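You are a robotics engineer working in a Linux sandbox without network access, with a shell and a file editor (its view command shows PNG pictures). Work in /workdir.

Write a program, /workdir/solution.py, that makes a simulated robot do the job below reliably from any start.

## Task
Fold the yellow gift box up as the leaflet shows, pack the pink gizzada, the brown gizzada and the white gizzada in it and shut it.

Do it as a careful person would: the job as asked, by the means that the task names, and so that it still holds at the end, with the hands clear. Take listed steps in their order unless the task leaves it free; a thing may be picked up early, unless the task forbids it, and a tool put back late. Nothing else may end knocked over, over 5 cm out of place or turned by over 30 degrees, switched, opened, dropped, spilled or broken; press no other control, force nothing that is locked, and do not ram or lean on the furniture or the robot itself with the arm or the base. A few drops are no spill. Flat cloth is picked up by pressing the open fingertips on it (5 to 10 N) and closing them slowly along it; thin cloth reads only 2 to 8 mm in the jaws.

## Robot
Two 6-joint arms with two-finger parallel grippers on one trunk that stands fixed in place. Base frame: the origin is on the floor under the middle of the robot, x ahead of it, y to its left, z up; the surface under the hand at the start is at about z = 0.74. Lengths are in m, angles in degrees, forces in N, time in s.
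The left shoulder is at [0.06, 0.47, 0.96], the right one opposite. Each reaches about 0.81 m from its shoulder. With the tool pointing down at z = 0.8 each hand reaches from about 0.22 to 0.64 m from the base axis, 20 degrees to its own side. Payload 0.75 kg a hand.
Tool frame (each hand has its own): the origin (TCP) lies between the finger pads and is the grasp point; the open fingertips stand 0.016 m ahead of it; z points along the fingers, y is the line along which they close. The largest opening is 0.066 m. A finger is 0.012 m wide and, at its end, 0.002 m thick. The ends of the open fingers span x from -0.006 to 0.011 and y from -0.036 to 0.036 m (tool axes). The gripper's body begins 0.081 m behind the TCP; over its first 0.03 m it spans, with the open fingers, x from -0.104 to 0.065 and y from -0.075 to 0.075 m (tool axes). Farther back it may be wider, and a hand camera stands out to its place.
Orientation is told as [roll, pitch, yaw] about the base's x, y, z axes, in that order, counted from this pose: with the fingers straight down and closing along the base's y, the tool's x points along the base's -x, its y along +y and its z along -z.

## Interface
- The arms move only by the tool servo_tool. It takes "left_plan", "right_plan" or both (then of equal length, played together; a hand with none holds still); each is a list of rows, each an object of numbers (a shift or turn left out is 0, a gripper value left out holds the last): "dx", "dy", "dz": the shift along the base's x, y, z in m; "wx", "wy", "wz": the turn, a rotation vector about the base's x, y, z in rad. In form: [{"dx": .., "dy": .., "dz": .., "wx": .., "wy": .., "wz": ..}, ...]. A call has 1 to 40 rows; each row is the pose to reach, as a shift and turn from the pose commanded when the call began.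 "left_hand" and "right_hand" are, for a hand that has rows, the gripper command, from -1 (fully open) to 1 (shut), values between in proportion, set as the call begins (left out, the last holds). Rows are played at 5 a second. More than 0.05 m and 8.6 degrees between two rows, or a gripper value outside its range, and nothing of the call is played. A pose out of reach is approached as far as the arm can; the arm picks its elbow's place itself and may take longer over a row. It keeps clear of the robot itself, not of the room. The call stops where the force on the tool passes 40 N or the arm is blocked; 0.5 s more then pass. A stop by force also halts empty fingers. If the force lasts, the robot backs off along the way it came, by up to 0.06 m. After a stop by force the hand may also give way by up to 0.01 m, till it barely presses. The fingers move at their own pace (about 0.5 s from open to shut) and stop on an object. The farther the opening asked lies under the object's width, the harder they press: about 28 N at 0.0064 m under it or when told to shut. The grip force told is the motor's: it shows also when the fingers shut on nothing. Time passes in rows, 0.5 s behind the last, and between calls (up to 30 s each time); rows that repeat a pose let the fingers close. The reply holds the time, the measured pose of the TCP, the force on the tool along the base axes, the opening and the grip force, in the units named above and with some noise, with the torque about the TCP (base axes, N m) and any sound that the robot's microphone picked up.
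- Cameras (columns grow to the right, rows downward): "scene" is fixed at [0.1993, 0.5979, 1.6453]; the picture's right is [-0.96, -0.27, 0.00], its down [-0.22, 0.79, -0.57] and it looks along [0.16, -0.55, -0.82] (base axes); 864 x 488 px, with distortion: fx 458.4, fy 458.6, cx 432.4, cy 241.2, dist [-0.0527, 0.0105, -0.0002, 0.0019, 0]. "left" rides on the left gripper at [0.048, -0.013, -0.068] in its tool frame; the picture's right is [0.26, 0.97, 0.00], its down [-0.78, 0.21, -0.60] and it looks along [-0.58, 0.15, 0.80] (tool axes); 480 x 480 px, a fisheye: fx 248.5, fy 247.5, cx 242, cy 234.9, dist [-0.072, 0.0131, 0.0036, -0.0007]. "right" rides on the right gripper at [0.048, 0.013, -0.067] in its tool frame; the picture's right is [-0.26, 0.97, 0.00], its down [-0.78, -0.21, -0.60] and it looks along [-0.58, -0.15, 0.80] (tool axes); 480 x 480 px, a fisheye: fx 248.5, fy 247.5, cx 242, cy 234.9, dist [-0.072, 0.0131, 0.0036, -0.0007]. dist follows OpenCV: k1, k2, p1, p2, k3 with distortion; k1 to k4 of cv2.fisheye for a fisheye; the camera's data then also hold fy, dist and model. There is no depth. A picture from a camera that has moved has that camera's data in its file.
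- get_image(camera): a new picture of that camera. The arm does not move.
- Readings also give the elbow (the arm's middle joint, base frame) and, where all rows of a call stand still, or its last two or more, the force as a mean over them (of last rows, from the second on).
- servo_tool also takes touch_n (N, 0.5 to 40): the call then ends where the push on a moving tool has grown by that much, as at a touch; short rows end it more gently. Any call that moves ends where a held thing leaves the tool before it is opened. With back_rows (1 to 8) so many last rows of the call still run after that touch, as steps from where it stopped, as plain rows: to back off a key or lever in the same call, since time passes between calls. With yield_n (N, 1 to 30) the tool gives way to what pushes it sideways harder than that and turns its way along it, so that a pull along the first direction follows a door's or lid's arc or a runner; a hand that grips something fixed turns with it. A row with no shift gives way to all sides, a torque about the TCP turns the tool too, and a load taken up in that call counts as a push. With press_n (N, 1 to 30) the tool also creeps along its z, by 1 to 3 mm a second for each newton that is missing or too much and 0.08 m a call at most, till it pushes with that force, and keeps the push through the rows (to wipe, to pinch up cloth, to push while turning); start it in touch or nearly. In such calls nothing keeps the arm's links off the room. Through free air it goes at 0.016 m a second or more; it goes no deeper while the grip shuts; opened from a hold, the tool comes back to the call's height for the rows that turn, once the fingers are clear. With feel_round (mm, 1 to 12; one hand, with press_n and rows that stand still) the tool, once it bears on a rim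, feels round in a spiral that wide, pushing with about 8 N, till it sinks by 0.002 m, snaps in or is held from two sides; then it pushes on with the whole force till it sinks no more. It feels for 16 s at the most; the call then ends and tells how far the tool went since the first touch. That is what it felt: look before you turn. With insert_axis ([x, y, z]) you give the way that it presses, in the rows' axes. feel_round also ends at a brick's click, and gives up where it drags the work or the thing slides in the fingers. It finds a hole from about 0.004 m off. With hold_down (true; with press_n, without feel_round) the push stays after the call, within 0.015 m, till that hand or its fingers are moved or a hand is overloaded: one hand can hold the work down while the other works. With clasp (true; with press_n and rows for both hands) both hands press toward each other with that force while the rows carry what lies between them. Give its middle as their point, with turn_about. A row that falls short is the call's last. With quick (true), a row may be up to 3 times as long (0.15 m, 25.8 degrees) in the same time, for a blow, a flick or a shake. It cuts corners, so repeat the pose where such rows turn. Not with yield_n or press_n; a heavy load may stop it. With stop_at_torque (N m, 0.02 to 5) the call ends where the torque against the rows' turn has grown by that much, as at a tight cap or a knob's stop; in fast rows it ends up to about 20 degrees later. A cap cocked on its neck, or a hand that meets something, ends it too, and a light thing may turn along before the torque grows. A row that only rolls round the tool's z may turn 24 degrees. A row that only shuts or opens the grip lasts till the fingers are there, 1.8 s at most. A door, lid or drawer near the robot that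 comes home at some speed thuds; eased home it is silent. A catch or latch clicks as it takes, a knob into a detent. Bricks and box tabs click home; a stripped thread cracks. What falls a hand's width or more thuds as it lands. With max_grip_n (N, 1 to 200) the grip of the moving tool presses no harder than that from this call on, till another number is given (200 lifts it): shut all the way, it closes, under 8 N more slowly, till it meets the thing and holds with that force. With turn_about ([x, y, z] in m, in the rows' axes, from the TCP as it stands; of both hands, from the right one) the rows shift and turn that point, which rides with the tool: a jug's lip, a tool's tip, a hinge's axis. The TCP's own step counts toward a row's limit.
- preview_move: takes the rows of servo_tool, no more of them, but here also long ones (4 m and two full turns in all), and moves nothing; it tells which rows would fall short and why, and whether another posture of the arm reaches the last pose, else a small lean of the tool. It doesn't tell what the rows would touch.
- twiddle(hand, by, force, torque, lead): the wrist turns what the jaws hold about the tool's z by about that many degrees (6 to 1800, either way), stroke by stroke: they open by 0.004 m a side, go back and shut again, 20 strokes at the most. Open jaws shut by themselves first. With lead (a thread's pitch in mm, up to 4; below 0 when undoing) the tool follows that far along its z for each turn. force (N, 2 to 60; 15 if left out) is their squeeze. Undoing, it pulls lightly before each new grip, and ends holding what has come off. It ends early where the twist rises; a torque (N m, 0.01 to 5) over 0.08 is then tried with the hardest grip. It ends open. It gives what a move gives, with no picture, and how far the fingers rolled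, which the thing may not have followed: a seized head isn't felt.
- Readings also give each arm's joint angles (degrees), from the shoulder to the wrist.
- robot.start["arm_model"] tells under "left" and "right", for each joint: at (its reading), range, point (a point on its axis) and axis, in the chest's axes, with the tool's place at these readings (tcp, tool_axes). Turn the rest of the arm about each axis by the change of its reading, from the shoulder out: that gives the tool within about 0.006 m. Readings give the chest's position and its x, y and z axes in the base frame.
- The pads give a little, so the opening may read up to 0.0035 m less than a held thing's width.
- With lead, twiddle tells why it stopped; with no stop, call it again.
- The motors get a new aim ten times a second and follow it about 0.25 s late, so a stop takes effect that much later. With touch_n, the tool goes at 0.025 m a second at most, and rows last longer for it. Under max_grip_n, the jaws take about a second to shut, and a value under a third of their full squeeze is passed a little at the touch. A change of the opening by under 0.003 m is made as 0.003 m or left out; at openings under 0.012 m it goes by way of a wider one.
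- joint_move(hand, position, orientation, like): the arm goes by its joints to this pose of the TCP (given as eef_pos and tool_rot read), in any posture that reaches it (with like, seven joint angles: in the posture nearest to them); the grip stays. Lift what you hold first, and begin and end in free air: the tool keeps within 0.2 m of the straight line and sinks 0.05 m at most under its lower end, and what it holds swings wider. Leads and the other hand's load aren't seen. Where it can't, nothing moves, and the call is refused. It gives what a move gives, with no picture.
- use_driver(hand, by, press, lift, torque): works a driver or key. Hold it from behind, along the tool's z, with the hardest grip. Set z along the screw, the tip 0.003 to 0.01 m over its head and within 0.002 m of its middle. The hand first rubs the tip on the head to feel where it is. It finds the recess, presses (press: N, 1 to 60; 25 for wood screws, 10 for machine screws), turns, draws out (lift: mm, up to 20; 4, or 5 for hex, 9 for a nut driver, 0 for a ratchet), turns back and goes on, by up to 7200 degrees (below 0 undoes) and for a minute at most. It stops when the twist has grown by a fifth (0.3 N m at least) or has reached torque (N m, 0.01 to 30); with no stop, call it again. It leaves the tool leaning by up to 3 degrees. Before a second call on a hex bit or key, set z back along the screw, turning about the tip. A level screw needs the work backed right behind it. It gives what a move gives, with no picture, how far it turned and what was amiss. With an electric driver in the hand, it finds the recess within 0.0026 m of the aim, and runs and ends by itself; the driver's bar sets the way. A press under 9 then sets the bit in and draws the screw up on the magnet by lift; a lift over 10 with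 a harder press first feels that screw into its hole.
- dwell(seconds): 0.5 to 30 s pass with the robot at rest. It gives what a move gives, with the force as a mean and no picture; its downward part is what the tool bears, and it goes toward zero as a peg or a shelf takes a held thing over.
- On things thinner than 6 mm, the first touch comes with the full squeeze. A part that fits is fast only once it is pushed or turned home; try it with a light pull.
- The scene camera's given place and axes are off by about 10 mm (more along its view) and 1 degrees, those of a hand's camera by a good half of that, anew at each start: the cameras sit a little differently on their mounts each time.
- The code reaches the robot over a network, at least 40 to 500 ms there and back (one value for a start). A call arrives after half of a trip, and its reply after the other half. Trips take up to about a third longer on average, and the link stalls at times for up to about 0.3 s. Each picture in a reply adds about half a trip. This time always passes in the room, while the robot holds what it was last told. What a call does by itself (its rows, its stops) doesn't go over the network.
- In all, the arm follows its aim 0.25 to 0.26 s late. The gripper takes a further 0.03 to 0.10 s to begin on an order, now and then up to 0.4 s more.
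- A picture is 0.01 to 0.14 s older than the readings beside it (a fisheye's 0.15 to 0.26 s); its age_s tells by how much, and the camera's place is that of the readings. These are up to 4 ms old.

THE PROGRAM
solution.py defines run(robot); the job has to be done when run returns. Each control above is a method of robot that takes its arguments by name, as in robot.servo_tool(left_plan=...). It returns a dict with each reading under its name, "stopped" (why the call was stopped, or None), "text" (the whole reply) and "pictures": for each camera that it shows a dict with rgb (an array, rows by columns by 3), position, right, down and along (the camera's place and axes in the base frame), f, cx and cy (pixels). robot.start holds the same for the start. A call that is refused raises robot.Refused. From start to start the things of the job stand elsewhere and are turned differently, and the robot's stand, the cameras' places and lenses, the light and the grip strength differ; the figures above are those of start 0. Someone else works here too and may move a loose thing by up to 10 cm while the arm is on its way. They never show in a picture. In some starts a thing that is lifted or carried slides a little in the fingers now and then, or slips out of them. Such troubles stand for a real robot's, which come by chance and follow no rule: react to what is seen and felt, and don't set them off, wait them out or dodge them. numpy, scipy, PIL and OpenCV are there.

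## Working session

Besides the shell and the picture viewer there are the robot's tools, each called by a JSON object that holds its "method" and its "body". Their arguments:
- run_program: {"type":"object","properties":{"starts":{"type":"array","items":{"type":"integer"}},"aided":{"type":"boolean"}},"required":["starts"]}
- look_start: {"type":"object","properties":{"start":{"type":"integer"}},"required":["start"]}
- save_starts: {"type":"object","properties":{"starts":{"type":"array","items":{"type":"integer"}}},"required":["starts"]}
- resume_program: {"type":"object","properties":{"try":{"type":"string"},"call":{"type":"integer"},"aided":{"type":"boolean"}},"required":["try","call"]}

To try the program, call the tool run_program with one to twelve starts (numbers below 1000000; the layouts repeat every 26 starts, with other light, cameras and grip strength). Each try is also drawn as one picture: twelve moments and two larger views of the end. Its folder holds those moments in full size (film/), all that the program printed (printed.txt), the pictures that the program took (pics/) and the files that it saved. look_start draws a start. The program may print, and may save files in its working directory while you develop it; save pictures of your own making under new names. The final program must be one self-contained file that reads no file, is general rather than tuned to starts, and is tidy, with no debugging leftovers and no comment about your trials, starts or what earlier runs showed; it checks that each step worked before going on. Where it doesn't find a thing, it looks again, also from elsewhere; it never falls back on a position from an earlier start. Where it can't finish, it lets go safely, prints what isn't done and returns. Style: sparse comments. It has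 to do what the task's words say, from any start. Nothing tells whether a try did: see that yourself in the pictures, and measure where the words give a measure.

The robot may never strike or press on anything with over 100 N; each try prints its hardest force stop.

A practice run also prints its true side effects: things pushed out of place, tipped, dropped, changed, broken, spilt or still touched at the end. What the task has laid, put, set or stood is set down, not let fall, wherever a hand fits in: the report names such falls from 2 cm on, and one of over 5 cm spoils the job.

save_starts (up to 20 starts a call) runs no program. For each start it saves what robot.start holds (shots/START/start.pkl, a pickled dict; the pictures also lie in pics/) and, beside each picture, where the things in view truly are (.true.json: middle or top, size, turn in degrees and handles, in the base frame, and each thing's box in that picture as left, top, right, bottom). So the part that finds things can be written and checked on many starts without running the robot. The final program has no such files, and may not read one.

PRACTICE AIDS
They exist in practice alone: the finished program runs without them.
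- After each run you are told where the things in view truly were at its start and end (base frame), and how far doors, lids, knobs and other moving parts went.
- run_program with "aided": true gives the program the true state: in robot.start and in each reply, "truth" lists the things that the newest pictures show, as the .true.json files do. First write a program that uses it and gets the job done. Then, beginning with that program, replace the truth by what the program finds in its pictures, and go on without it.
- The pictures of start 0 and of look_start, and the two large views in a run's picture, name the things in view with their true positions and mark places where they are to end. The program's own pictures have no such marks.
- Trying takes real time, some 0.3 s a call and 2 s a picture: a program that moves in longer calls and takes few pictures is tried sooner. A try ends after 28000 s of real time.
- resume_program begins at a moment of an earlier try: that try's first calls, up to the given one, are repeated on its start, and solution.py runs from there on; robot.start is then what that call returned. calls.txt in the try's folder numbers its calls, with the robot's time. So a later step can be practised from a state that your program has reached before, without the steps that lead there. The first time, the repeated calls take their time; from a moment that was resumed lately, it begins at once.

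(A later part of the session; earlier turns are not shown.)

View /workdir/m.png

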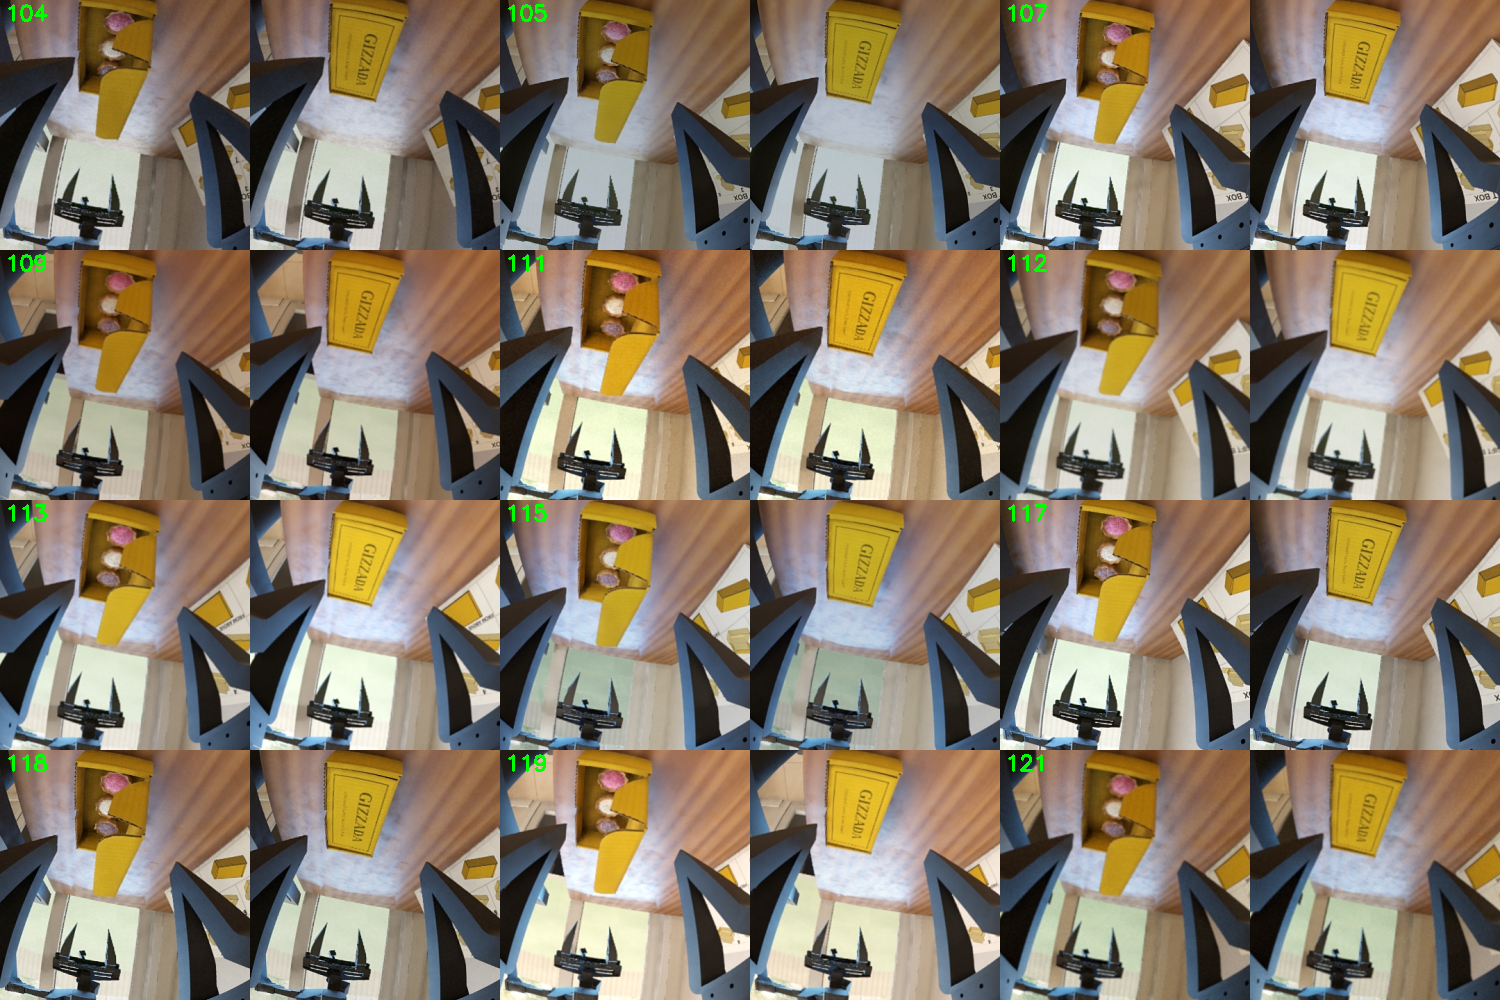

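View /workdir/runs/099_start113/film.png

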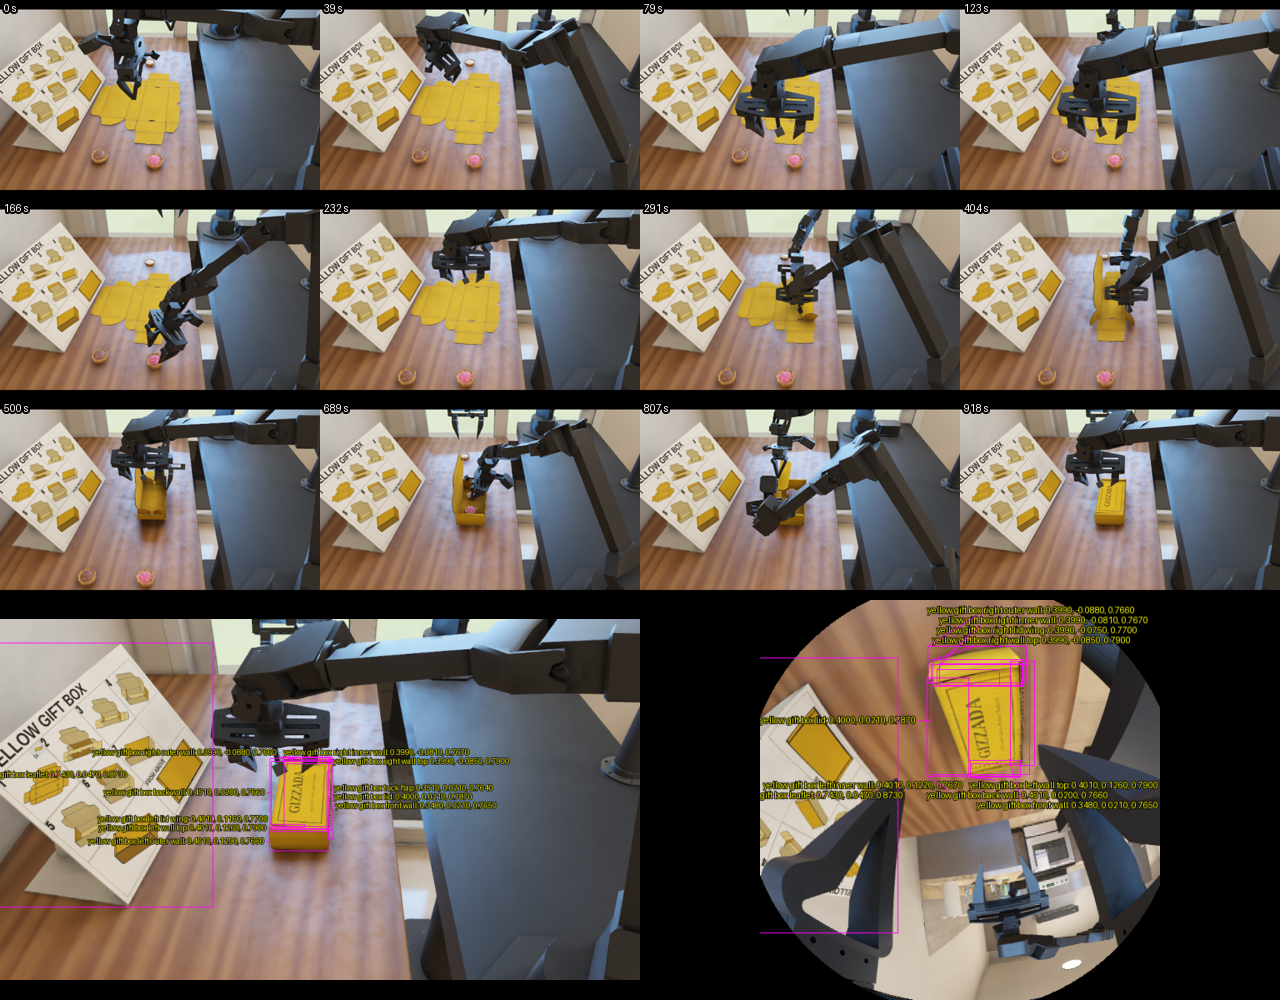

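{"method": "run_program", "body": {"starts": [87,122,124,125,127,128,129,132,134,136,140,142]}}

```text
start 87: the program ran to its end; ended at 881 s after 530 calls; force stops 0; side effects: none; picture: runs/100_start87/film.png
truly, at the start (base frame, m): yellow gift box middle [0.39, 0.009, 0.741], turned -93.0 degrees; pink gizzada middle [0.375, 0.29, 0.749], turned -70.0 degrees; yellow gift box inside top [0.394, 0.009, 0.743], turned -93.0 degrees; brown gizzada middle [0.549, 0.278, 0.749], turned -145.0 degrees; white gizzada middle [0.43, -0.284, 0.749], turned -139.0 degrees; yellow gift box right front ear middle [0.309, -0.114, 0.741], turned to -0.0 degrees (shut 90.0, open 0.0); yellow gift box right outer wall middle [0.383, -0.123, 0.741], turned to -0.0 degrees (shut 90.0, open 0.0); yellow gift box right wall top middle [0.382, -0.151, 0.741], turned to 0.0 degrees (shut 90.0, open 0.0); yellow gift box right inner wall middle [0.38, -0.177, 0.741], turned to 0.0 degrees (shut 90.0, open 0.0); yellow gift box front wall middle [0.315, 0.013, 0.741], turned to 0.0 degrees (shut 90.0, open 0.0); yellow gift box right back ear middle [0.457, -0.122, 0.741], turned to 0.0 degrees (shut 90.0, open 0.0); yellow gift box back wall middle [0.466, 0.005, 0.741], turned to -0.0 degrees (shut 90.0, open 0.0); yellow gift box left inner wall middle [0.4, 0.195, 0.741], turned to 0.0 degrees (shut 90.0, open 0.0); yellow gift box left wall top middle [0.399, 0.169, 0.741], turned to 0.0 degrees (shut 90.0, open 0.0); yellow gift box left front ear middle [0.323, 0.14, 0.741], turned to -0.0 degrees (shut 90.0, open 0.0); yellow gift box left outer wall middle [0.397, 0.141, 0.741], turned to -0.0 degrees (shut 90.0, open 0.0)
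truly, at the end (base frame, m): yellow gift box left wall top middle [0.399, 0.133, 0.79], turned to 79.8 degrees (shut 90.0, open 0.0); yellow gift box right wall top middle [0.401, -0.078, 0.79], turned to 81.8 degrees (shut 90.0, open 0.0); yellow gift box left lid wing middle [0.399, 0.123, 0.77], turned to 95.8 degrees (shut 90.0, open 0.0); yellow gift box left inner wall middle [0.399, 0.129, 0.767], turned to 99.2 degrees (shut 90.0, open 0.0); yellow gift box left outer wall middle [0.399, 0.136, 0.766], turned to 89.5 degrees (shut 90.0, open 0.0); yellow gift box right lid wing middle [0.401, -0.068, 0.77], turned to 96.1 degrees (shut 90.0, open 0.0); yellow gift box right inner wall middle [0.401, -0.074, 0.767], turned to 97.3 degrees (shut 90.0, open 0.0); yellow gift box right outer wall middle [0.401, -0.081, 0.766], turned to 89.5 degrees (shut 90.0, open 0.0); yellow gift box lid middle [0.4, 0.028, 0.787], turned to 91.1 degrees (shut 90.0, open 0.0); yellow gift box back wall middle [0.451, 0.028, 0.766], turned to 91.5 degrees (shut 90.0, open 0.0); yellow gift box front wall middle [0.348, 0.027, 0.765], turned to 89.0 degrees (shut 90.0, open 0.0); gift box leaflet middle [0.743, 0.047, 0.873], turned -96.0 degrees
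truly, parts that move: yellow gift box right front ear turns from 90 (shut) to 0 (open) degrees: -0 at the start, -69.7 to 172 on the way, 89.4 at the end; yellow gift box right outer wall turns from 90 (shut) to 0 (open) degrees: -0 at the start, -3.5 to 90.7 on the way, 89.5 at the end; yellow gift box right wall top turns from 90 (shut) to 0 (open) degrees: 0 at the start, 0 to 99.1 on the way, 81.8 at the end; yellow gift box right inner wall turns from 90 (shut) to 0 (open) degrees: 0 at the start, 0 to 107.4 on the way, 97.3 at the end; yellow gift box front wall turns from 90 (shut) to 0 (open) degrees: 0 at the start, 0 to 158.1 on the way, 89 at the end; yellow gift box right back ear turns from 90 (shut) to 0 (open) degrees: 0 at the start, -46.2 to 172 on the way, 89.4 at the end; yellow gift box back wall turns from 90 (shut) to 0 (open) degrees: -0 at the start, -0 to 152.7 on the way, 91.5 at the end; yellow gift box left inner wall turns from 90 (shut) to 0 (open) degrees: 0 at the start, 0 to 107.4 on the way, 99.2 at the end
The box is folded, packed and shut.

start 122: the program ran to its end; ended at 921 s after 566 calls; force stops 0; side effects: none; picture: runs/100_start122/film.png
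truly, at the start (base frame, m): yellow gift box middle [0.435, -0.011, 0.741], turned 138.0 degrees; pink gizzada middle [0.303, 0.284, 0.749], turned -36.0 degrees; yellow gift box inside top [0.432, -0.014, 0.743], turned 138.0 degrees; brown gizzada middle [0.395, 0.292, 0.749], turned 24.0 degrees; white gizzada middle [0.316, -0.309, 0.749], turned 116.0 degrees; yellow gift box right lid wing middle [0.249, -0.045, 0.741], turned to 0.0 degrees (shut 90.0, open 0.0); yellow gift box right inner wall middle [0.298, 0.115, 0.741], turned to 0.0 degrees (shut 90.0, open 0.0); yellow gift box right wall top middle [0.317, 0.097, 0.741], turned to 0.0 degrees (shut 90.0, open 0.0); yellow gift box lid middle [0.334, -0.121, 0.741], turned to -0.0 degrees (shut 90.0, open 0.0); yellow gift box right outer wall middle [0.337, 0.078, 0.741], turned to -0.0 degrees (shut 90.0, open 0.0); yellow gift box right front ear middle [0.391, 0.129, 0.741], turned to -0.0 degrees (shut 90.0, open 0.0); yellow gift box right back ear middle [0.291, 0.02, 0.741], turned to 0.0 degrees (shut 90.0, open 0.0); yellow gift box back wall middle [0.384, -0.067, 0.741], turned to -0.0 degrees (shut 90.0, open 0.0); yellow gift box tuck flap middle [0.287, -0.173, 0.741], turned to -0.0 degrees (shut 90.0, open 0.0); yellow gift box left lid wing middle [0.418, -0.199, 0.741], turned to 0.0 degrees (shut 90.0, open 0.0); yellow gift box front wall middle [0.486, 0.045, 0.741], turned to 0.0 degrees (shut 90.0, open 0.0)
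truly, at the end (base frame, m): yellow gift box left wall top middle [0.394, 0.124, 0.79], turned to 81.7 degrees (shut 90.0, open 0.0); yellow gift box right wall top middle [0.396, -0.087, 0.79], turned to 82.1 degrees (shut 90.0, open 0.0); yellow gift box left lid wing middle [0.394, 0.114, 0.77], turned to 95.3 degrees (shut 90.0, open 0.0); yellow gift box right lid wing middle [0.396, -0.077, 0.77], turned to 96.0 degrees (shut 90.0, open 0.0); yellow gift box left inner wall middle [0.394, 0.12, 0.767], turned to 97.3 degrees (shut 90.0, open 0.0); yellow gift box left outer wall middle [0.394, 0.127, 0.766], turned to 89.5 degrees (shut 90.0, open 0.0); yellow gift box right inner wall middle [0.396, -0.083, 0.767], turned to 96.9 degrees (shut 90.0, open 0.0); yellow gift box right outer wall middle [0.396, -0.09, 0.766], turned to 89.5 degrees (shut 90.0, open 0.0); yellow gift box lid middle [0.395, 0.019, 0.787], turned to 91.1 degrees (shut 90.0, open 0.0); yellow gift box back wall middle [0.446, 0.019, 0.766], turned to 91.6 degrees (shut 90.0, open 0.0); yellow gift box front wall middle [0.343, 0.018, 0.765], turned to 88.9 degrees (shut 90.0, open 0.0); yellow gift box tuck flap middle [0.346, 0.018, 0.764], turned to 88.4 degrees (shut 90.0, open 0.0); gift box leaflet middle [0.789, -0.074, 0.873], turned -87.0 degrees
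truly, parts that move: yellow gift box right lid wing turns from 90 (shut) to 0 (open) degrees: 0 at the start, -11.7 to 172 on the way, 96 at the end; yellow gift box right inner wall turns from 90 (shut) to 0 (open) degrees: 0 at the start, 0 to 108.2 on the way, 96.9 at the end; yellow gift box right wall top turns from 90 (shut) to 0 (open) degrees: 0 at the start, 0 to 99.1 on the way, 82.1 at the end; yellow gift box lid turns from 90 (shut) to 0 (open) degrees: -0 at the start, -9.7 to 91.1 on the way, 91.1 at the end; yellow gift box right outer wall turns from 90 (shut) to 0 (open) degrees: -0 at the start, -4.1 to 90.8 on the way, 89.5 at the end; yellow gift box right front ear turns from 90 (shut) to 0 (open) degrees: -0 at the start, -71.8 to 172 on the way, 89.4 at the end; yellow gift box right back ear turns from 90 (shut) to 0 (open) degrees: 0 at the start, -57.4 to 172 on the way, 89.4 at the end; yellow gift box back wall turns from 90 (shut) to 0 (open) degrees: -0 at the start, -0 to 155.9 on the way, 91.6 at the end
While trying to pack the pink gizzada: the left hand has not got the gizzada.
The box is folded, packed and shut.

start 124: the program ran to its end; ended at 951 s after 562 calls; force stops 0; side effects: none; picture: runs/100_start124/film.png
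truly, at the start (base frame, m): yellow gift box middle [0.43, 0.016, 0.741], turned 82.0 degrees; pink gizzada middle [0.317, 0.225, 0.749], turned -105.0 degrees; yellow gift box inside top [0.426, 0.017, 0.743], turned 82.0 degrees; brown gizzada middle [0.581, 0.227, 0.749], turned 161.0 degrees; white gizzada middle [0.373, -0.283, 0.749], turned -9.0 degrees; yellow gift box left back ear middle [0.338, -0.099, 0.741], turned to 0.0 degrees (shut 90.0, open 0.0); yellow gift box left lid wing middle [0.264, -0.075, 0.741], turned to 0.0 degrees (shut 90.0, open 0.0); yellow gift box left outer wall middle [0.41, -0.115, 0.741], turned to -0.0 degrees (shut 90.0, open 0.0); yellow gift box left wall top middle [0.406, -0.142, 0.741], turned to 0.0 degrees (shut 90.0, open 0.0); yellow gift box left inner wall middle [0.403, -0.168, 0.741], turned to 0.0 degrees (shut 90.0, open 0.0); yellow gift box right back ear middle [0.375, 0.153, 0.741], turned to 0.0 degrees (shut 90.0, open 0.0); yellow gift box back wall middle [0.355, 0.027, 0.741], turned to -0.0 degrees (shut 90.0, open 0.0); yellow gift box right wall top middle [0.453, 0.174, 0.741], turned to 0.0 degrees (shut 90.0, open 0.0); yellow gift box lid middle [0.282, 0.038, 0.741], turned to -0.0 degrees (shut 90.0, open 0.0); yellow gift box right inner wall middle [0.457, 0.201, 0.741], turned to 0.0 degrees (shut 90.0, open 0.0); yellow gift box right outer wall middle [0.449, 0.147, 0.741], turned to -0.0 degrees (shut 90.0, open 0.0)
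truly, at the end (base frame, m): yellow gift box left wall top middle [0.397, 0.118, 0.79], turned to 81.3 degrees (shut 90.0, open 0.0); yellow gift box right wall top middle [0.396, -0.093, 0.79], turned to 82.5 degrees (shut 90.0, open 0.0); yellow gift box left lid wing middle [0.397, 0.108, 0.77], turned to 96.4 degrees (shut 90.0, open 0.0); yellow gift box left inner wall middle [0.397, 0.114, 0.767], turned to 97.8 degrees (shut 90.0, open 0.0); yellow gift box left outer wall middle [0.397, 0.121, 0.766], turned to 89.5 degrees (shut 90.0, open 0.0); yellow gift box right lid wing middle [0.396, -0.082, 0.77], turned to 96.3 degrees (shut 90.0, open 0.0); yellow gift box right outer wall middle [0.396, -0.096, 0.766], turned to 89.5 degrees (shut 90.0, open 0.0); yellow gift box right inner wall middle [0.396, -0.089, 0.767], turned to 96.6 degrees (shut 90.0, open 0.0); yellow gift box lid middle [0.397, 0.013, 0.787], turned to 91.1 degrees (shut 90.0, open 0.0); yellow gift box back wall middle [0.447, 0.012, 0.766], turned to 91.6 degrees (shut 90.0, open 0.0); yellow gift box front wall middle [0.344, 0.013, 0.765], turned to 88.9 degrees (shut 90.0, open 0.0); yellow gift box tuck flap middle [0.347, 0.013, 0.764], turned to 88.4 degrees (shut 90.0, open 0.0); gift box leaflet middle [0.783, -0.029, 0.873], turned -80.0 degrees
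truly, parts that move: yellow gift box left back ear turns from 90 (shut) to 0 (open) degrees: 0 at the start, -71.4 to 172 on the way, 89.4 at the end; yellow gift box left lid wing turns from 90 (shut) to 0 (open) degrees: 0 at the start, 0 to 172 on the way, 96.4 at the end; yellow gift box left outer wall turns from 90 (shut) to 0 (open) degrees: -0 at the start, -0 to 90.8 on the way, 89.5 at the end; yellow gift box left wall top turns from 90 (shut) to 0 (open) degrees: 0 at the start, 0 to 99.1 on the way, 81.3 at the end; yellow gift box left inner wall turns from 90 (shut) to 0 (open) degrees: 0 at the start, 0 to 108.1 on the way, 97.8 at the end; yellow gift box right back ear turns from 90 (shut) to 0 (open) degrees: 0 at the start, -71.4 to 172 on the way, 89.4 at the end; yellow gift box back wall turns from 90 (shut) to 0 (open) degrees: -0 at the start, -0 to 160.2 on the way, 91.6 at the end; yellow gift box right wall top turns from 90 (shut) to 0 (open) degrees: 0 at the start, 0 to 99.1 on the way, 82.5 at the end
The box is folded, packed and shut.

start 125: the program ran to its end; ended at 1105 s after 531 calls; force stops 0; side effects: none; picture: runs/100_start125/film.png
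truly, at the start (base frame, m): yellow gift box middle [0.378, -0.095, 0.741], turned -87.0 degrees; pink gizzada middle [0.375, 0.251, 0.749], turned 79.0 degrees; yellow gift box inside top [0.382, -0.094, 0.743], turned -87.0 degrees; brown gizzada middle [0.685, 0.206, 0.749], turned 29.0 degrees; white gizzada middle [0.511, -0.288, 0.749], turned 88.0 degrees; yellow gift box front wall middle [0.303, -0.099, 0.741], turned to 0.0 degrees (shut 90.0, open 0.0); yellow gift box right front ear middle [0.311, -0.225, 0.741], turned to -0.0 degrees (shut 90.0, open 0.0); yellow gift box right outer wall middle [0.385, -0.227, 0.741], turned to -0.0 degrees (shut 90.0, open 0.0); yellow gift box back wall middle [0.454, -0.091, 0.741], turned to -0.0 degrees (shut 90.0, open 0.0); yellow gift box right wall top middle [0.387, -0.254, 0.741], turned to 0.0 degrees (shut 90.0, open 0.0); yellow gift box right back ear middle [0.459, -0.218, 0.741], turned to 0.0 degrees (shut 90.0, open 0.0); yellow gift box left front ear middle [0.298, 0.028, 0.741], turned to -0.0 degrees (shut 90.0, open 0.0); yellow gift box right inner wall middle [0.388, -0.281, 0.741], turned to 0.0 degrees (shut 90.0, open 0.0); yellow gift box left outer wall middle [0.372, 0.038, 0.741], turned to -0.0 degrees (shut 90.0, open 0.0); yellow gift box left inner wall middle [0.369, 0.091, 0.741], turned to 0.0 degrees (shut 90.0, open 0.0); yellow gift box left wall top middle [0.37, 0.065, 0.741], turned to 0.0 degrees (shut 90.0, open 0.0)
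truly, at the end (base frame, m): yellow gift box right wall top middle [0.395, -0.084, 0.79], turned to 81.3 degrees (shut 90.0, open 0.0); yellow gift box left wall top middle [0.387, 0.126, 0.79], turned to 80.2 degrees (shut 90.0, open 0.0); yellow gift box right lid wing middle [0.394, -0.076, 0.77], turned to 90.7 degrees (shut 90.0, open 0.0); yellow gift box left lid wing middle [0.387, 0.115, 0.77], turned to 98.2 degrees (shut 90.0, open 0.0); yellow gift box right inner wall middle [0.394, -0.081, 0.767], turned to 97.7 degrees (shut 90.0, open 0.0); yellow gift box right outer wall middle [0.395, -0.088, 0.766], turned to 89.5 degrees (shut 90.0, open 0.0); yellow gift box left inner wall middle [0.387, 0.122, 0.767], turned to 98.8 degrees (shut 90.0, open 0.0); yellow gift box left outer wall middle [0.387, 0.129, 0.766], turned to 89.5 degrees (shut 90.0, open 0.0); yellow gift box lid middle [0.391, 0.021, 0.787], turned to 91.1 degrees (shut 90.0, open 0.0); yellow gift box back wall middle [0.441, 0.023, 0.766], turned to 91.6 degrees (shut 90.0, open 0.0); yellow gift box front wall middle [0.339, 0.019, 0.765], turned to 88.9 degrees (shut 90.0, open 0.0); gift box leaflet middle [0.782, -0.191, 0.873], turned -88.0 degrees
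truly, parts that move: yellow gift box front wall turns from 90 (shut) to 0 (open) degrees: 0 at the start, 0 to 158.7 on the way, 88.9 at the end; yellow gift box right front ear turns from 90 (shut) to 0 (open) degrees: -0 at the start, -71.9 to 172 on the way, 89.4 at the end; yellow gift box right outer wall turns from 90 (shut) to 0 (open) degrees: -0 at the start, -3.2 to 90.7 on the way, 89.5 at the end; yellow gift box back wall turns from 90 (shut) to 0 (open) degrees: -0 at the start, -0 to 155.8 on the way, 91.6 at the end; yellow gift box right wall top turns from 90 (shut) to 0 (open) degrees: 0 at the start, 0 to 99.2 on the way, 81.3 at the end; yellow gift box right back ear turns from 90 (shut) to 0 (open) degrees: 0 at the start, -57.2 to 172 on the way, 89.4 at the end; yellow gift box left front ear turns from 90 (shut) to 0 (open) degrees: -0 at the start, -71.9 to 172 on the way, 89.4 at the end; yellow gift box right inner wall turns from 90 (shut) to 0 (open) degrees: 0 at the start, 0 to 105.8 on the way, 97.7 at the end
The box is folded, packed and shut.

start 127: the program ran to its end; ended at 1105 s after 570 calls; force stops 0; side effects: none; picture: runs/100_start127/film.png
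truly, at the start (base frame, m): yellow gift box middle [0.499, 0.001, 0.741], turned 100.0 degrees; pink gizzada middle [0.361, 0.208, 0.749], turned 113.0 degrees; yellow gift box inside top [0.495, 0.0, 0.743], turned 100.0 degrees; brown gizzada middle [0.569, 0.221, 0.749], turned -52.0 degrees; white gizzada middle [0.436, -0.29, 0.749], turned -147.0 degrees; yellow gift box right back ear middle [0.404, 0.113, 0.741], turned to 0.0 degrees (shut 90.0, open 0.0); yellow gift box right wall top middle [0.471, 0.158, 0.741], turned to 0.0 degrees (shut 90.0, open 0.0); yellow gift box right lid wing middle [0.331, 0.087, 0.741], turned to 0.0 degrees (shut 90.0, open 0.0); yellow gift box right inner wall middle [0.467, 0.184, 0.741], turned to 0.0 degrees (shut 90.0, open 0.0); yellow gift box right outer wall middle [0.476, 0.131, 0.741], turned to -0.0 degrees (shut 90.0, open 0.0); yellow gift box left lid wing middle [0.37, -0.137, 0.741], turned to 0.0 degrees (shut 90.0, open 0.0); yellow gift box right front ear middle [0.55, 0.139, 0.741], turned to -0.0 degrees (shut 90.0, open 0.0); yellow gift box back wall middle [0.424, -0.012, 0.741], turned to -0.0 degrees (shut 90.0, open 0.0); yellow gift box lid middle [0.352, -0.025, 0.741], turned to -0.0 degrees (shut 90.0, open 0.0); yellow gift box tuck flap middle [0.282, -0.037, 0.741], turned to -0.0 degrees (shut 90.0, open 0.0); yellow gift box left back ear middle [0.448, -0.137, 0.741], turned to 0.0 degrees (shut 90.0, open 0.0)
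truly, at the end (base frame, m): yellow gift box left wall top middle [0.388, 0.128, 0.79], turned to 79.5 degrees (shut 90.0, open 0.0); yellow gift box right wall top middle [0.392, -0.083, 0.79], turned to 80.1 degrees (shut 90.0, open 0.0); yellow gift box left lid wing middle [0.388, 0.117, 0.77], turned to 97.7 degrees (shut 90.0, open 0.0); yellow gift box right lid wing middle [0.392, -0.072, 0.77], turned to 98.0 degrees (shut 90.0, open 0.0); yellow gift box left inner wall middle [0.388, 0.124, 0.768], turned to 99.5 degrees (shut 90.0, open 0.0); yellow gift box left outer wall middle [0.388, 0.131, 0.766], turned to 89.5 degrees (shut 90.0, open 0.0); yellow gift box right inner wall middle [0.392, -0.079, 0.767], turned to 99.0 degrees (shut 90.0, open 0.0); yellow gift box right outer wall middle [0.392, -0.086, 0.766], turned to 89.5 degrees (shut 90.0, open 0.0); yellow gift box lid middle [0.39, 0.023, 0.787], turned to 91.1 degrees (shut 90.0, open 0.0); yellow gift box back wall middle [0.441, 0.024, 0.766], turned to 91.6 degrees (shut 90.0, open 0.0); yellow gift box front wall middle [0.338, 0.022, 0.765], turned to 88.9 degrees (shut 90.0, open 0.0); yellow gift box tuck flap middle [0.341, 0.022, 0.764], turned to 88.4 degrees (shut 90.0, open 0.0)
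truly, parts that move: yellow gift box right back ear turns from 90 (shut) to 0 (open) degrees: 0 at the start, -57 to 172 on the way, 89.5 at the end; yellow gift box right wall top turns from 90 (shut) to 0 (open) degrees: 0 at the start, 0 to 98.9 on the way, 80.1 at the end; yellow gift box right lid wing turns from 90 (shut) to 0 (open) degrees: 0 at the start, -10.9 to 172 on the way, 98 at the end; yellow gift box right inner wall turns from 90 (shut) to 0 (open) degrees: 0 at the start, 0 to 104.4 on the way, 99 at the end; yellow gift box right outer wall turns from 90 (shut) to 0 (open) degrees: -0 at the start, -4.3 to 90.8 on the way, 89.5 at the end; yellow gift box left lid wing turns from 90 (shut) to 0 (open) degrees: 0 at the start, 0 to 172 on the way, 97.7 at the end; yellow gift box right front ear turns from 90 (shut) to 0 (open) degrees: -0 at the start, -73.2 to 172 on the way, 89.4 at the end; yellow gift box back wall turns from 90 (shut) to 0 (open) degrees: -0 at the start, -0 to 155.8 on the way, 91.6 at the end
The box is folded, packed and shut.

start 128: the program ran to its end; ended at 945 s after 549 calls; force stops 0; side effects: none; picture: runs/100_start128/film.png
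truly, at the start (base frame, m): yellow gift box middle [0.376, -0.108, 0.741], turned -33.0 degrees; pink gizzada middle [0.345, 0.239, 0.749], turned 17.0 degrees; yellow gift box inside top [0.378, -0.105, 0.743], turned -33.0 degrees; brown gizzada middle [0.264, 0.272, 0.749], turned 82.0 degrees; white gizzada middle [0.346, -0.43, 0.749], turned -131.0 degrees; yellow gift box right front ear middle [0.442, -0.24, 0.741], turned to -0.0 degrees (shut 90.0, open 0.0); yellow gift box front wall middle [0.335, -0.171, 0.741], turned to 0.0 degrees (shut 90.0, open 0.0); yellow gift box right outer wall middle [0.487, -0.181, 0.741], turned to -0.0 degrees (shut 90.0, open 0.0); yellow gift box right wall top middle [0.51, -0.196, 0.741], turned to 0.0 degrees (shut 90.0, open 0.0); yellow gift box right inner wall middle [0.532, -0.21, 0.741], turned to 0.0 degrees (shut 90.0, open 0.0); yellow gift box right back ear middle [0.523, -0.116, 0.741], turned to 0.0 degrees (shut 90.0, open 0.0); yellow gift box back wall middle [0.418, -0.045, 0.741], turned to -0.0 degrees (shut 90.0, open 0.0); yellow gift box left front ear middle [0.229, -0.101, 0.741], turned to -0.0 degrees (shut 90.0, open 0.0); yellow gift box left back ear middle [0.311, 0.023, 0.741], turned to 0.0 degrees (shut 90.0, open 0.0); yellow gift box left lid wing middle [0.363, 0.08, 0.741], turned to 0.0 degrees (shut 90.0, open 0.0); yellow gift box left inner wall middle [0.22, -0.006, 0.741], turned to 0.0 degrees (shut 90.0, open 0.0)
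truly, at the end (base frame, m): yellow gift box left wall top middle [0.389, 0.123, 0.79], turned to 81.6 degrees (shut 90.0, open 0.0); yellow gift box right wall top middle [0.397, -0.087, 0.79], turned to 80.0 degrees (shut 90.0, open 0.0); yellow gift box left lid wing middle [0.39, 0.113, 0.77], turned to 97.2 degrees (shut 90.0, open 0.0); yellow gift box right lid wing middle [0.397, -0.077, 0.77], turned to 96.6 degrees (shut 90.0, open 0.0); yellow gift box left inner wall middle [0.389, 0.119, 0.767], turned to 97.4 degrees (shut 90.0, open 0.0); yellow gift box left outer wall middle [0.389, 0.127, 0.766], turned to 89.5 degrees (shut 90.0, open 0.0); yellow gift box right inner wall middle [0.397, -0.083, 0.767], turned to 99.0 degrees (shut 90.0, open 0.0); yellow gift box right outer wall middle [0.398, -0.09, 0.766], turned to 89.5 degrees (shut 90.0, open 0.0); yellow gift box lid middle [0.394, 0.018, 0.787], turned to 91.1 degrees (shut 90.0, open 0.0); yellow gift box back wall middle [0.444, 0.02, 0.766], turned to 91.6 degrees (shut 90.0, open 0.0); yellow gift box tuck flap middle [0.344, 0.016, 0.764], turned to 88.4 degrees (shut 90.0, open 0.0); yellow gift box front wall middle [0.341, 0.016, 0.765], turned to 88.9 degrees (shut 90.0, open 0.0); gift box leaflet middle [0.761, -0.136, 0.873], turned -94.0 degrees
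truly, parts that move: yellow gift box right front ear turns from 90 (shut) to 0 (open) degrees: -0 at the start, -72 to 172 on the way, 89.4 at the end; yellow gift box front wall turns from 90 (shut) to 0 (open) degrees: 0 at the start, 0 to 158.8 on the way, 88.9 at the end; yellow gift box right outer wall turns from 90 (shut) to 0 (open) degrees: -0 at the start, -2.2 to 90.7 on the way, 89.5 at the end; yellow gift box right wall top turns from 90 (shut) to 0 (open) degrees: 0 at the start, 0 to 99 on the way, 80 at the end; yellow gift box right inner wall turns from 90 (shut) to 0 (open) degrees: 0 at the start, 0 to 109.1 on the way, 99 at the end; yellow gift box right back ear turns from 90 (shut) to 0 (open) degrees: 0 at the start, -40.7 to 172 on the way, 89.5 at the end; yellow gift box back wall turns from 90 (shut) to 0 (open) degrees: -0 at the start, -0 to 151.2 on the way, 91.6 at the end; yellow gift box left front ear turns from 90 (shut) to 0 (open) degrees: -0 at the start, -72 to 172 on the way, 89.4 at the end
While trying to set the pink gizzada aside: the pink gizzada is no longer where it was.
The box is folded, packed and shut.

start 129: the program ran to its end; ended at 1004 s after 542 calls; force stops 1, the hardest at 40 N; side effects: none; picture: runs/100_start129/film.png
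truly, at the start (base frame, m): yellow gift box middle [0.343, -0.057, 0.741], turned -102.0 degrees; pink gizzada middle [0.439, 0.229, 0.749], turned 2.0 degrees; yellow gift box inside top [0.347, -0.058, 0.743], turned -102.0 degrees; brown gizzada middle [0.518, 0.304, 0.749], turned -20.0 degrees; white gizzada middle [0.382, -0.343, 0.749], turned -96.0 degrees; yellow gift box left inner wall middle [0.382, 0.125, 0.741], turned to 0.0 degrees (shut 90.0, open 0.0); yellow gift box left wall top middle [0.376, 0.099, 0.741], turned to 0.0 degrees (shut 90.0, open 0.0); yellow gift box left outer wall middle [0.37, 0.073, 0.741], turned to -0.0 degrees (shut 90.0, open 0.0); yellow gift box left front ear middle [0.297, 0.083, 0.741], turned to -0.0 degrees (shut 90.0, open 0.0); yellow gift box left back ear middle [0.442, 0.052, 0.741], turned to 0.0 degrees (shut 90.0, open 0.0); yellow gift box left lid wing middle [0.514, 0.023, 0.741], turned to 0.0 degrees (shut 90.0, open 0.0); yellow gift box front wall middle [0.269, -0.041, 0.741], turned to 0.0 degrees (shut 90.0, open 0.0); yellow gift box right front ear middle [0.244, -0.166, 0.741], turned to -0.0 degrees (shut 90.0, open 0.0); yellow gift box back wall middle [0.417, -0.073, 0.741], turned to -0.0 degrees (shut 90.0, open 0.0); yellow gift box right outer wall middle [0.315, -0.187, 0.741], turned to -0.0 degrees (shut 90.0, open 0.0); yellow gift box right wall top middle [0.309, -0.213, 0.741], turned to 0.0 degrees (shut 90.0, open 0.0)
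truly, at the end (base frame, m): yellow gift box right wall top middle [0.395, -0.095, 0.79], turned to 82.2 degrees (shut 90.0, open 0.0); yellow gift box left wall top middle [0.392, 0.116, 0.79], turned to 82.4 degrees (shut 90.0, open 0.0); yellow gift box right lid wing middle [0.395, -0.084, 0.77], turned to 97.4 degrees (shut 90.0, open 0.0); yellow gift box right inner wall middle [0.395, -0.091, 0.767], turned to 96.8 degrees (shut 90.0, open 0.0); yellow gift box right outer wall middle [0.396, -0.098, 0.766], turned to 89.5 degrees (shut 90.0, open 0.0); yellow gift box left lid wing middle [0.392, 0.105, 0.77], turned to 97.3 degrees (shut 90.0, open 0.0); yellow gift box left outer wall middle [0.391, 0.119, 0.766], turned to 89.5 degrees (shut 90.0, open 0.0); yellow gift box left inner wall middle [0.392, 0.112, 0.767], turned to 96.7 degrees (shut 90.0, open 0.0); yellow gift box lid middle [0.394, 0.01, 0.787], turned to 91.1 degrees (shut 90.0, open 0.0); yellow gift box back wall middle [0.444, 0.011, 0.766], turned to 91.6 degrees (shut 90.0, open 0.0); yellow gift box front wall middle [0.342, 0.009, 0.765], turned to 88.9 degrees (shut 90.0, open 0.0); gift box leaflet middle [0.751, 0.014, 0.873], turned -101.0 degrees
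truly, parts that move: yellow gift box left inner wall turns from 90 (shut) to 0 (open) degrees: 0 at the start, -0.1 to 108 on the way, 96.7 at the end; yellow gift box left wall top turns from 90 (shut) to 0 (open) degrees: 0 at the start, 0 to 97.3 on the way, 82.4 at the end; yellow gift box left outer wall turns from 90 (shut) to 0 (open) degrees: -0 at the start, -0 to 90.9 on the way, 89.5 at the end; yellow gift box left front ear turns from 90 (shut) to 0 (open) degrees: -0 at the start, -66 to 172 on the way, 89.4 at the end; yellow gift box left back ear turns from 90 (shut) to 0 (open) degrees: 0 at the start, -25.2 to 172 on the way, 89.4 at the end; yellow gift box left lid wing turns from 90 (shut) to 0 (open) degrees: 0 at the start, 0 to 172 on the way, 97.3 at the end; yellow gift box front wall turns from 90 (shut) to 0 (open) degrees: 0 at the start, 0 to 157 on the way, 88.9 at the end; yellow gift box right front ear turns from 90 (shut) to 0 (open) degrees: -0 at the start, -66 to 172 on the way, 89.4 at the end
While trying to lift the front wall: a move was cut short (stopped in row 3 (right hand): the force on the tool passed its limit at 40 N (the readings are from after the stop); the commanded pose is now the measured one).
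The box is folded, packed and shut.

start 132: the program ran to its end; ended at 950 s after 547 calls; force stops 0; side effects: none; picture: runs/100_start132/film.png
truly, at the start (base frame, m): yellow gift box middle [0.399, -0.086, 0.741], turned 7.0 degrees; pink gizzada middle [0.241, 0.223, 0.749], turned -154.0 degrees; yellow gift box inside top [0.398, -0.082, 0.743], turned 7.0 degrees; brown gizzada middle [0.341, 0.295, 0.749], turned 95.0 degrees; white gizzada middle [0.343, -0.37, 0.749], turned -149.0 degrees; yellow gift box tuck flap middle [0.372, 0.133, 0.741], turned to 0.0 degrees (shut 90.0, open 0.0); yellow gift box lid middle [0.38, 0.063, 0.741], turned to -0.0 degrees (shut 90.0, open 0.0); yellow gift box left lid wing middle [0.267, 0.05, 0.741], turned to 0.0 degrees (shut 90.0, open 0.0); yellow gift box back wall middle [0.389, -0.011, 0.741], turned to -0.0 degrees (shut 90.0, open 0.0); yellow gift box left back ear middle [0.264, -0.028, 0.741], turned to 0.0 degrees (shut 90.0, open 0.0); yellow gift box right lid wing middle [0.493, 0.078, 0.741], turned to 0.0 degrees (shut 90.0, open 0.0); yellow gift box right back ear middle [0.516, 0.004, 0.741], turned to 0.0 degrees (shut 90.0, open 0.0); yellow gift box left front ear middle [0.282, -0.175, 0.741], turned to -0.0 degrees (shut 90.0, open 0.0); yellow gift box left outer wall middle [0.267, -0.102, 0.741], turned to -0.0 degrees (shut 90.0, open 0.0); yellow gift box front wall middle [0.408, -0.16, 0.741], turned to 0.0 degrees (shut 90.0, open 0.0); yellow gift box left wall top middle [0.24, -0.105, 0.741], turned to 0.0 degrees (shut 90.0, open 0.0)
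truly, at the end (base frame, m): yellow gift box left wall top middle [0.402, 0.121, 0.79], turned to 83.4 degrees (shut 90.0, open 0.0); yellow gift box right wall top middle [0.404, -0.089, 0.79], turned to 82.2 degrees (shut 90.0, open 0.0); yellow gift box left lid wing middle [0.402, 0.111, 0.77], turned to 96.7 degrees (shut 90.0, open 0.0); yellow gift box left outer wall middle [0.402, 0.125, 0.766], turned to 89.4 degrees (shut 90.0, open 0.0); yellow gift box left inner wall middle [0.402, 0.117, 0.767], turned to 95.7 degrees (shut 90.0, open 0.0); yellow gift box right lid wing middle [0.404, -0.079, 0.77], turned to 96.8 degrees (shut 90.0, open 0.0); yellow gift box right inner wall middle [0.404, -0.085, 0.767], turned to 96.9 degrees (shut 90.0, open 0.0); yellow gift box right outer wall middle [0.404, -0.092, 0.766], turned to 89.5 degrees (shut 90.0, open 0.0); yellow gift box lid middle [0.403, 0.016, 0.787], turned to 91.1 degrees (shut 90.0, open 0.0); yellow gift box back wall middle [0.454, 0.017, 0.766], turned to 91.5 degrees (shut 90.0, open 0.0); yellow gift box front wall middle [0.351, 0.015, 0.765], turned to 89.0 degrees (shut 90.0, open 0.0); gift box leaflet middle [0.728, -0.053, 0.873], turned -90.0 degrees
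truly, parts that move: yellow gift box tuck flap turns from 90 (shut) to 0 (open) degrees: 0 at the start, -0.5 to 138.7 on the way, 88.4 at the end; yellow gift box lid turns from 90 (shut) to 0 (open) degrees: -0 at the start, -7 to 91.1 on the way, 91.1 at the end; yellow gift box left lid wing turns from 90 (shut) to 0 (open) degrees: 0 at the start, 0 to 172 on the way, 96.7 at the end; yellow gift box back wall turns from 90 (shut) to 0 (open) degrees: -0 at the start, -0 to 153.8 on the way, 91.5 at the end; yellow gift box left back ear turns from 90 (shut) to 0 (open) degrees: 0 at the start, -50.2 to 172 on the way, 89.4 at the end; yellow gift box right lid wing turns from 90 (shut) to 0 (open) degrees: 0 at the start, -12.1 to 172 on the way, 96.8 at the end; yellow gift box right back ear turns from 90 (shut) to 0 (open) degrees: 0 at the start, -50.2 to 172 on the way, 89.4 at the end; yellow gift box left front ear turns from 90 (shut) to 0 (open) degrees: -0 at the start, -73 to 172 on the way, 89.4 at the end
The box is folded, packed and shut.

start 134: the program ran to its end; ended at 914 s after 531 calls; force stops 0; side effects: none; picture: runs/100_start134/film.png
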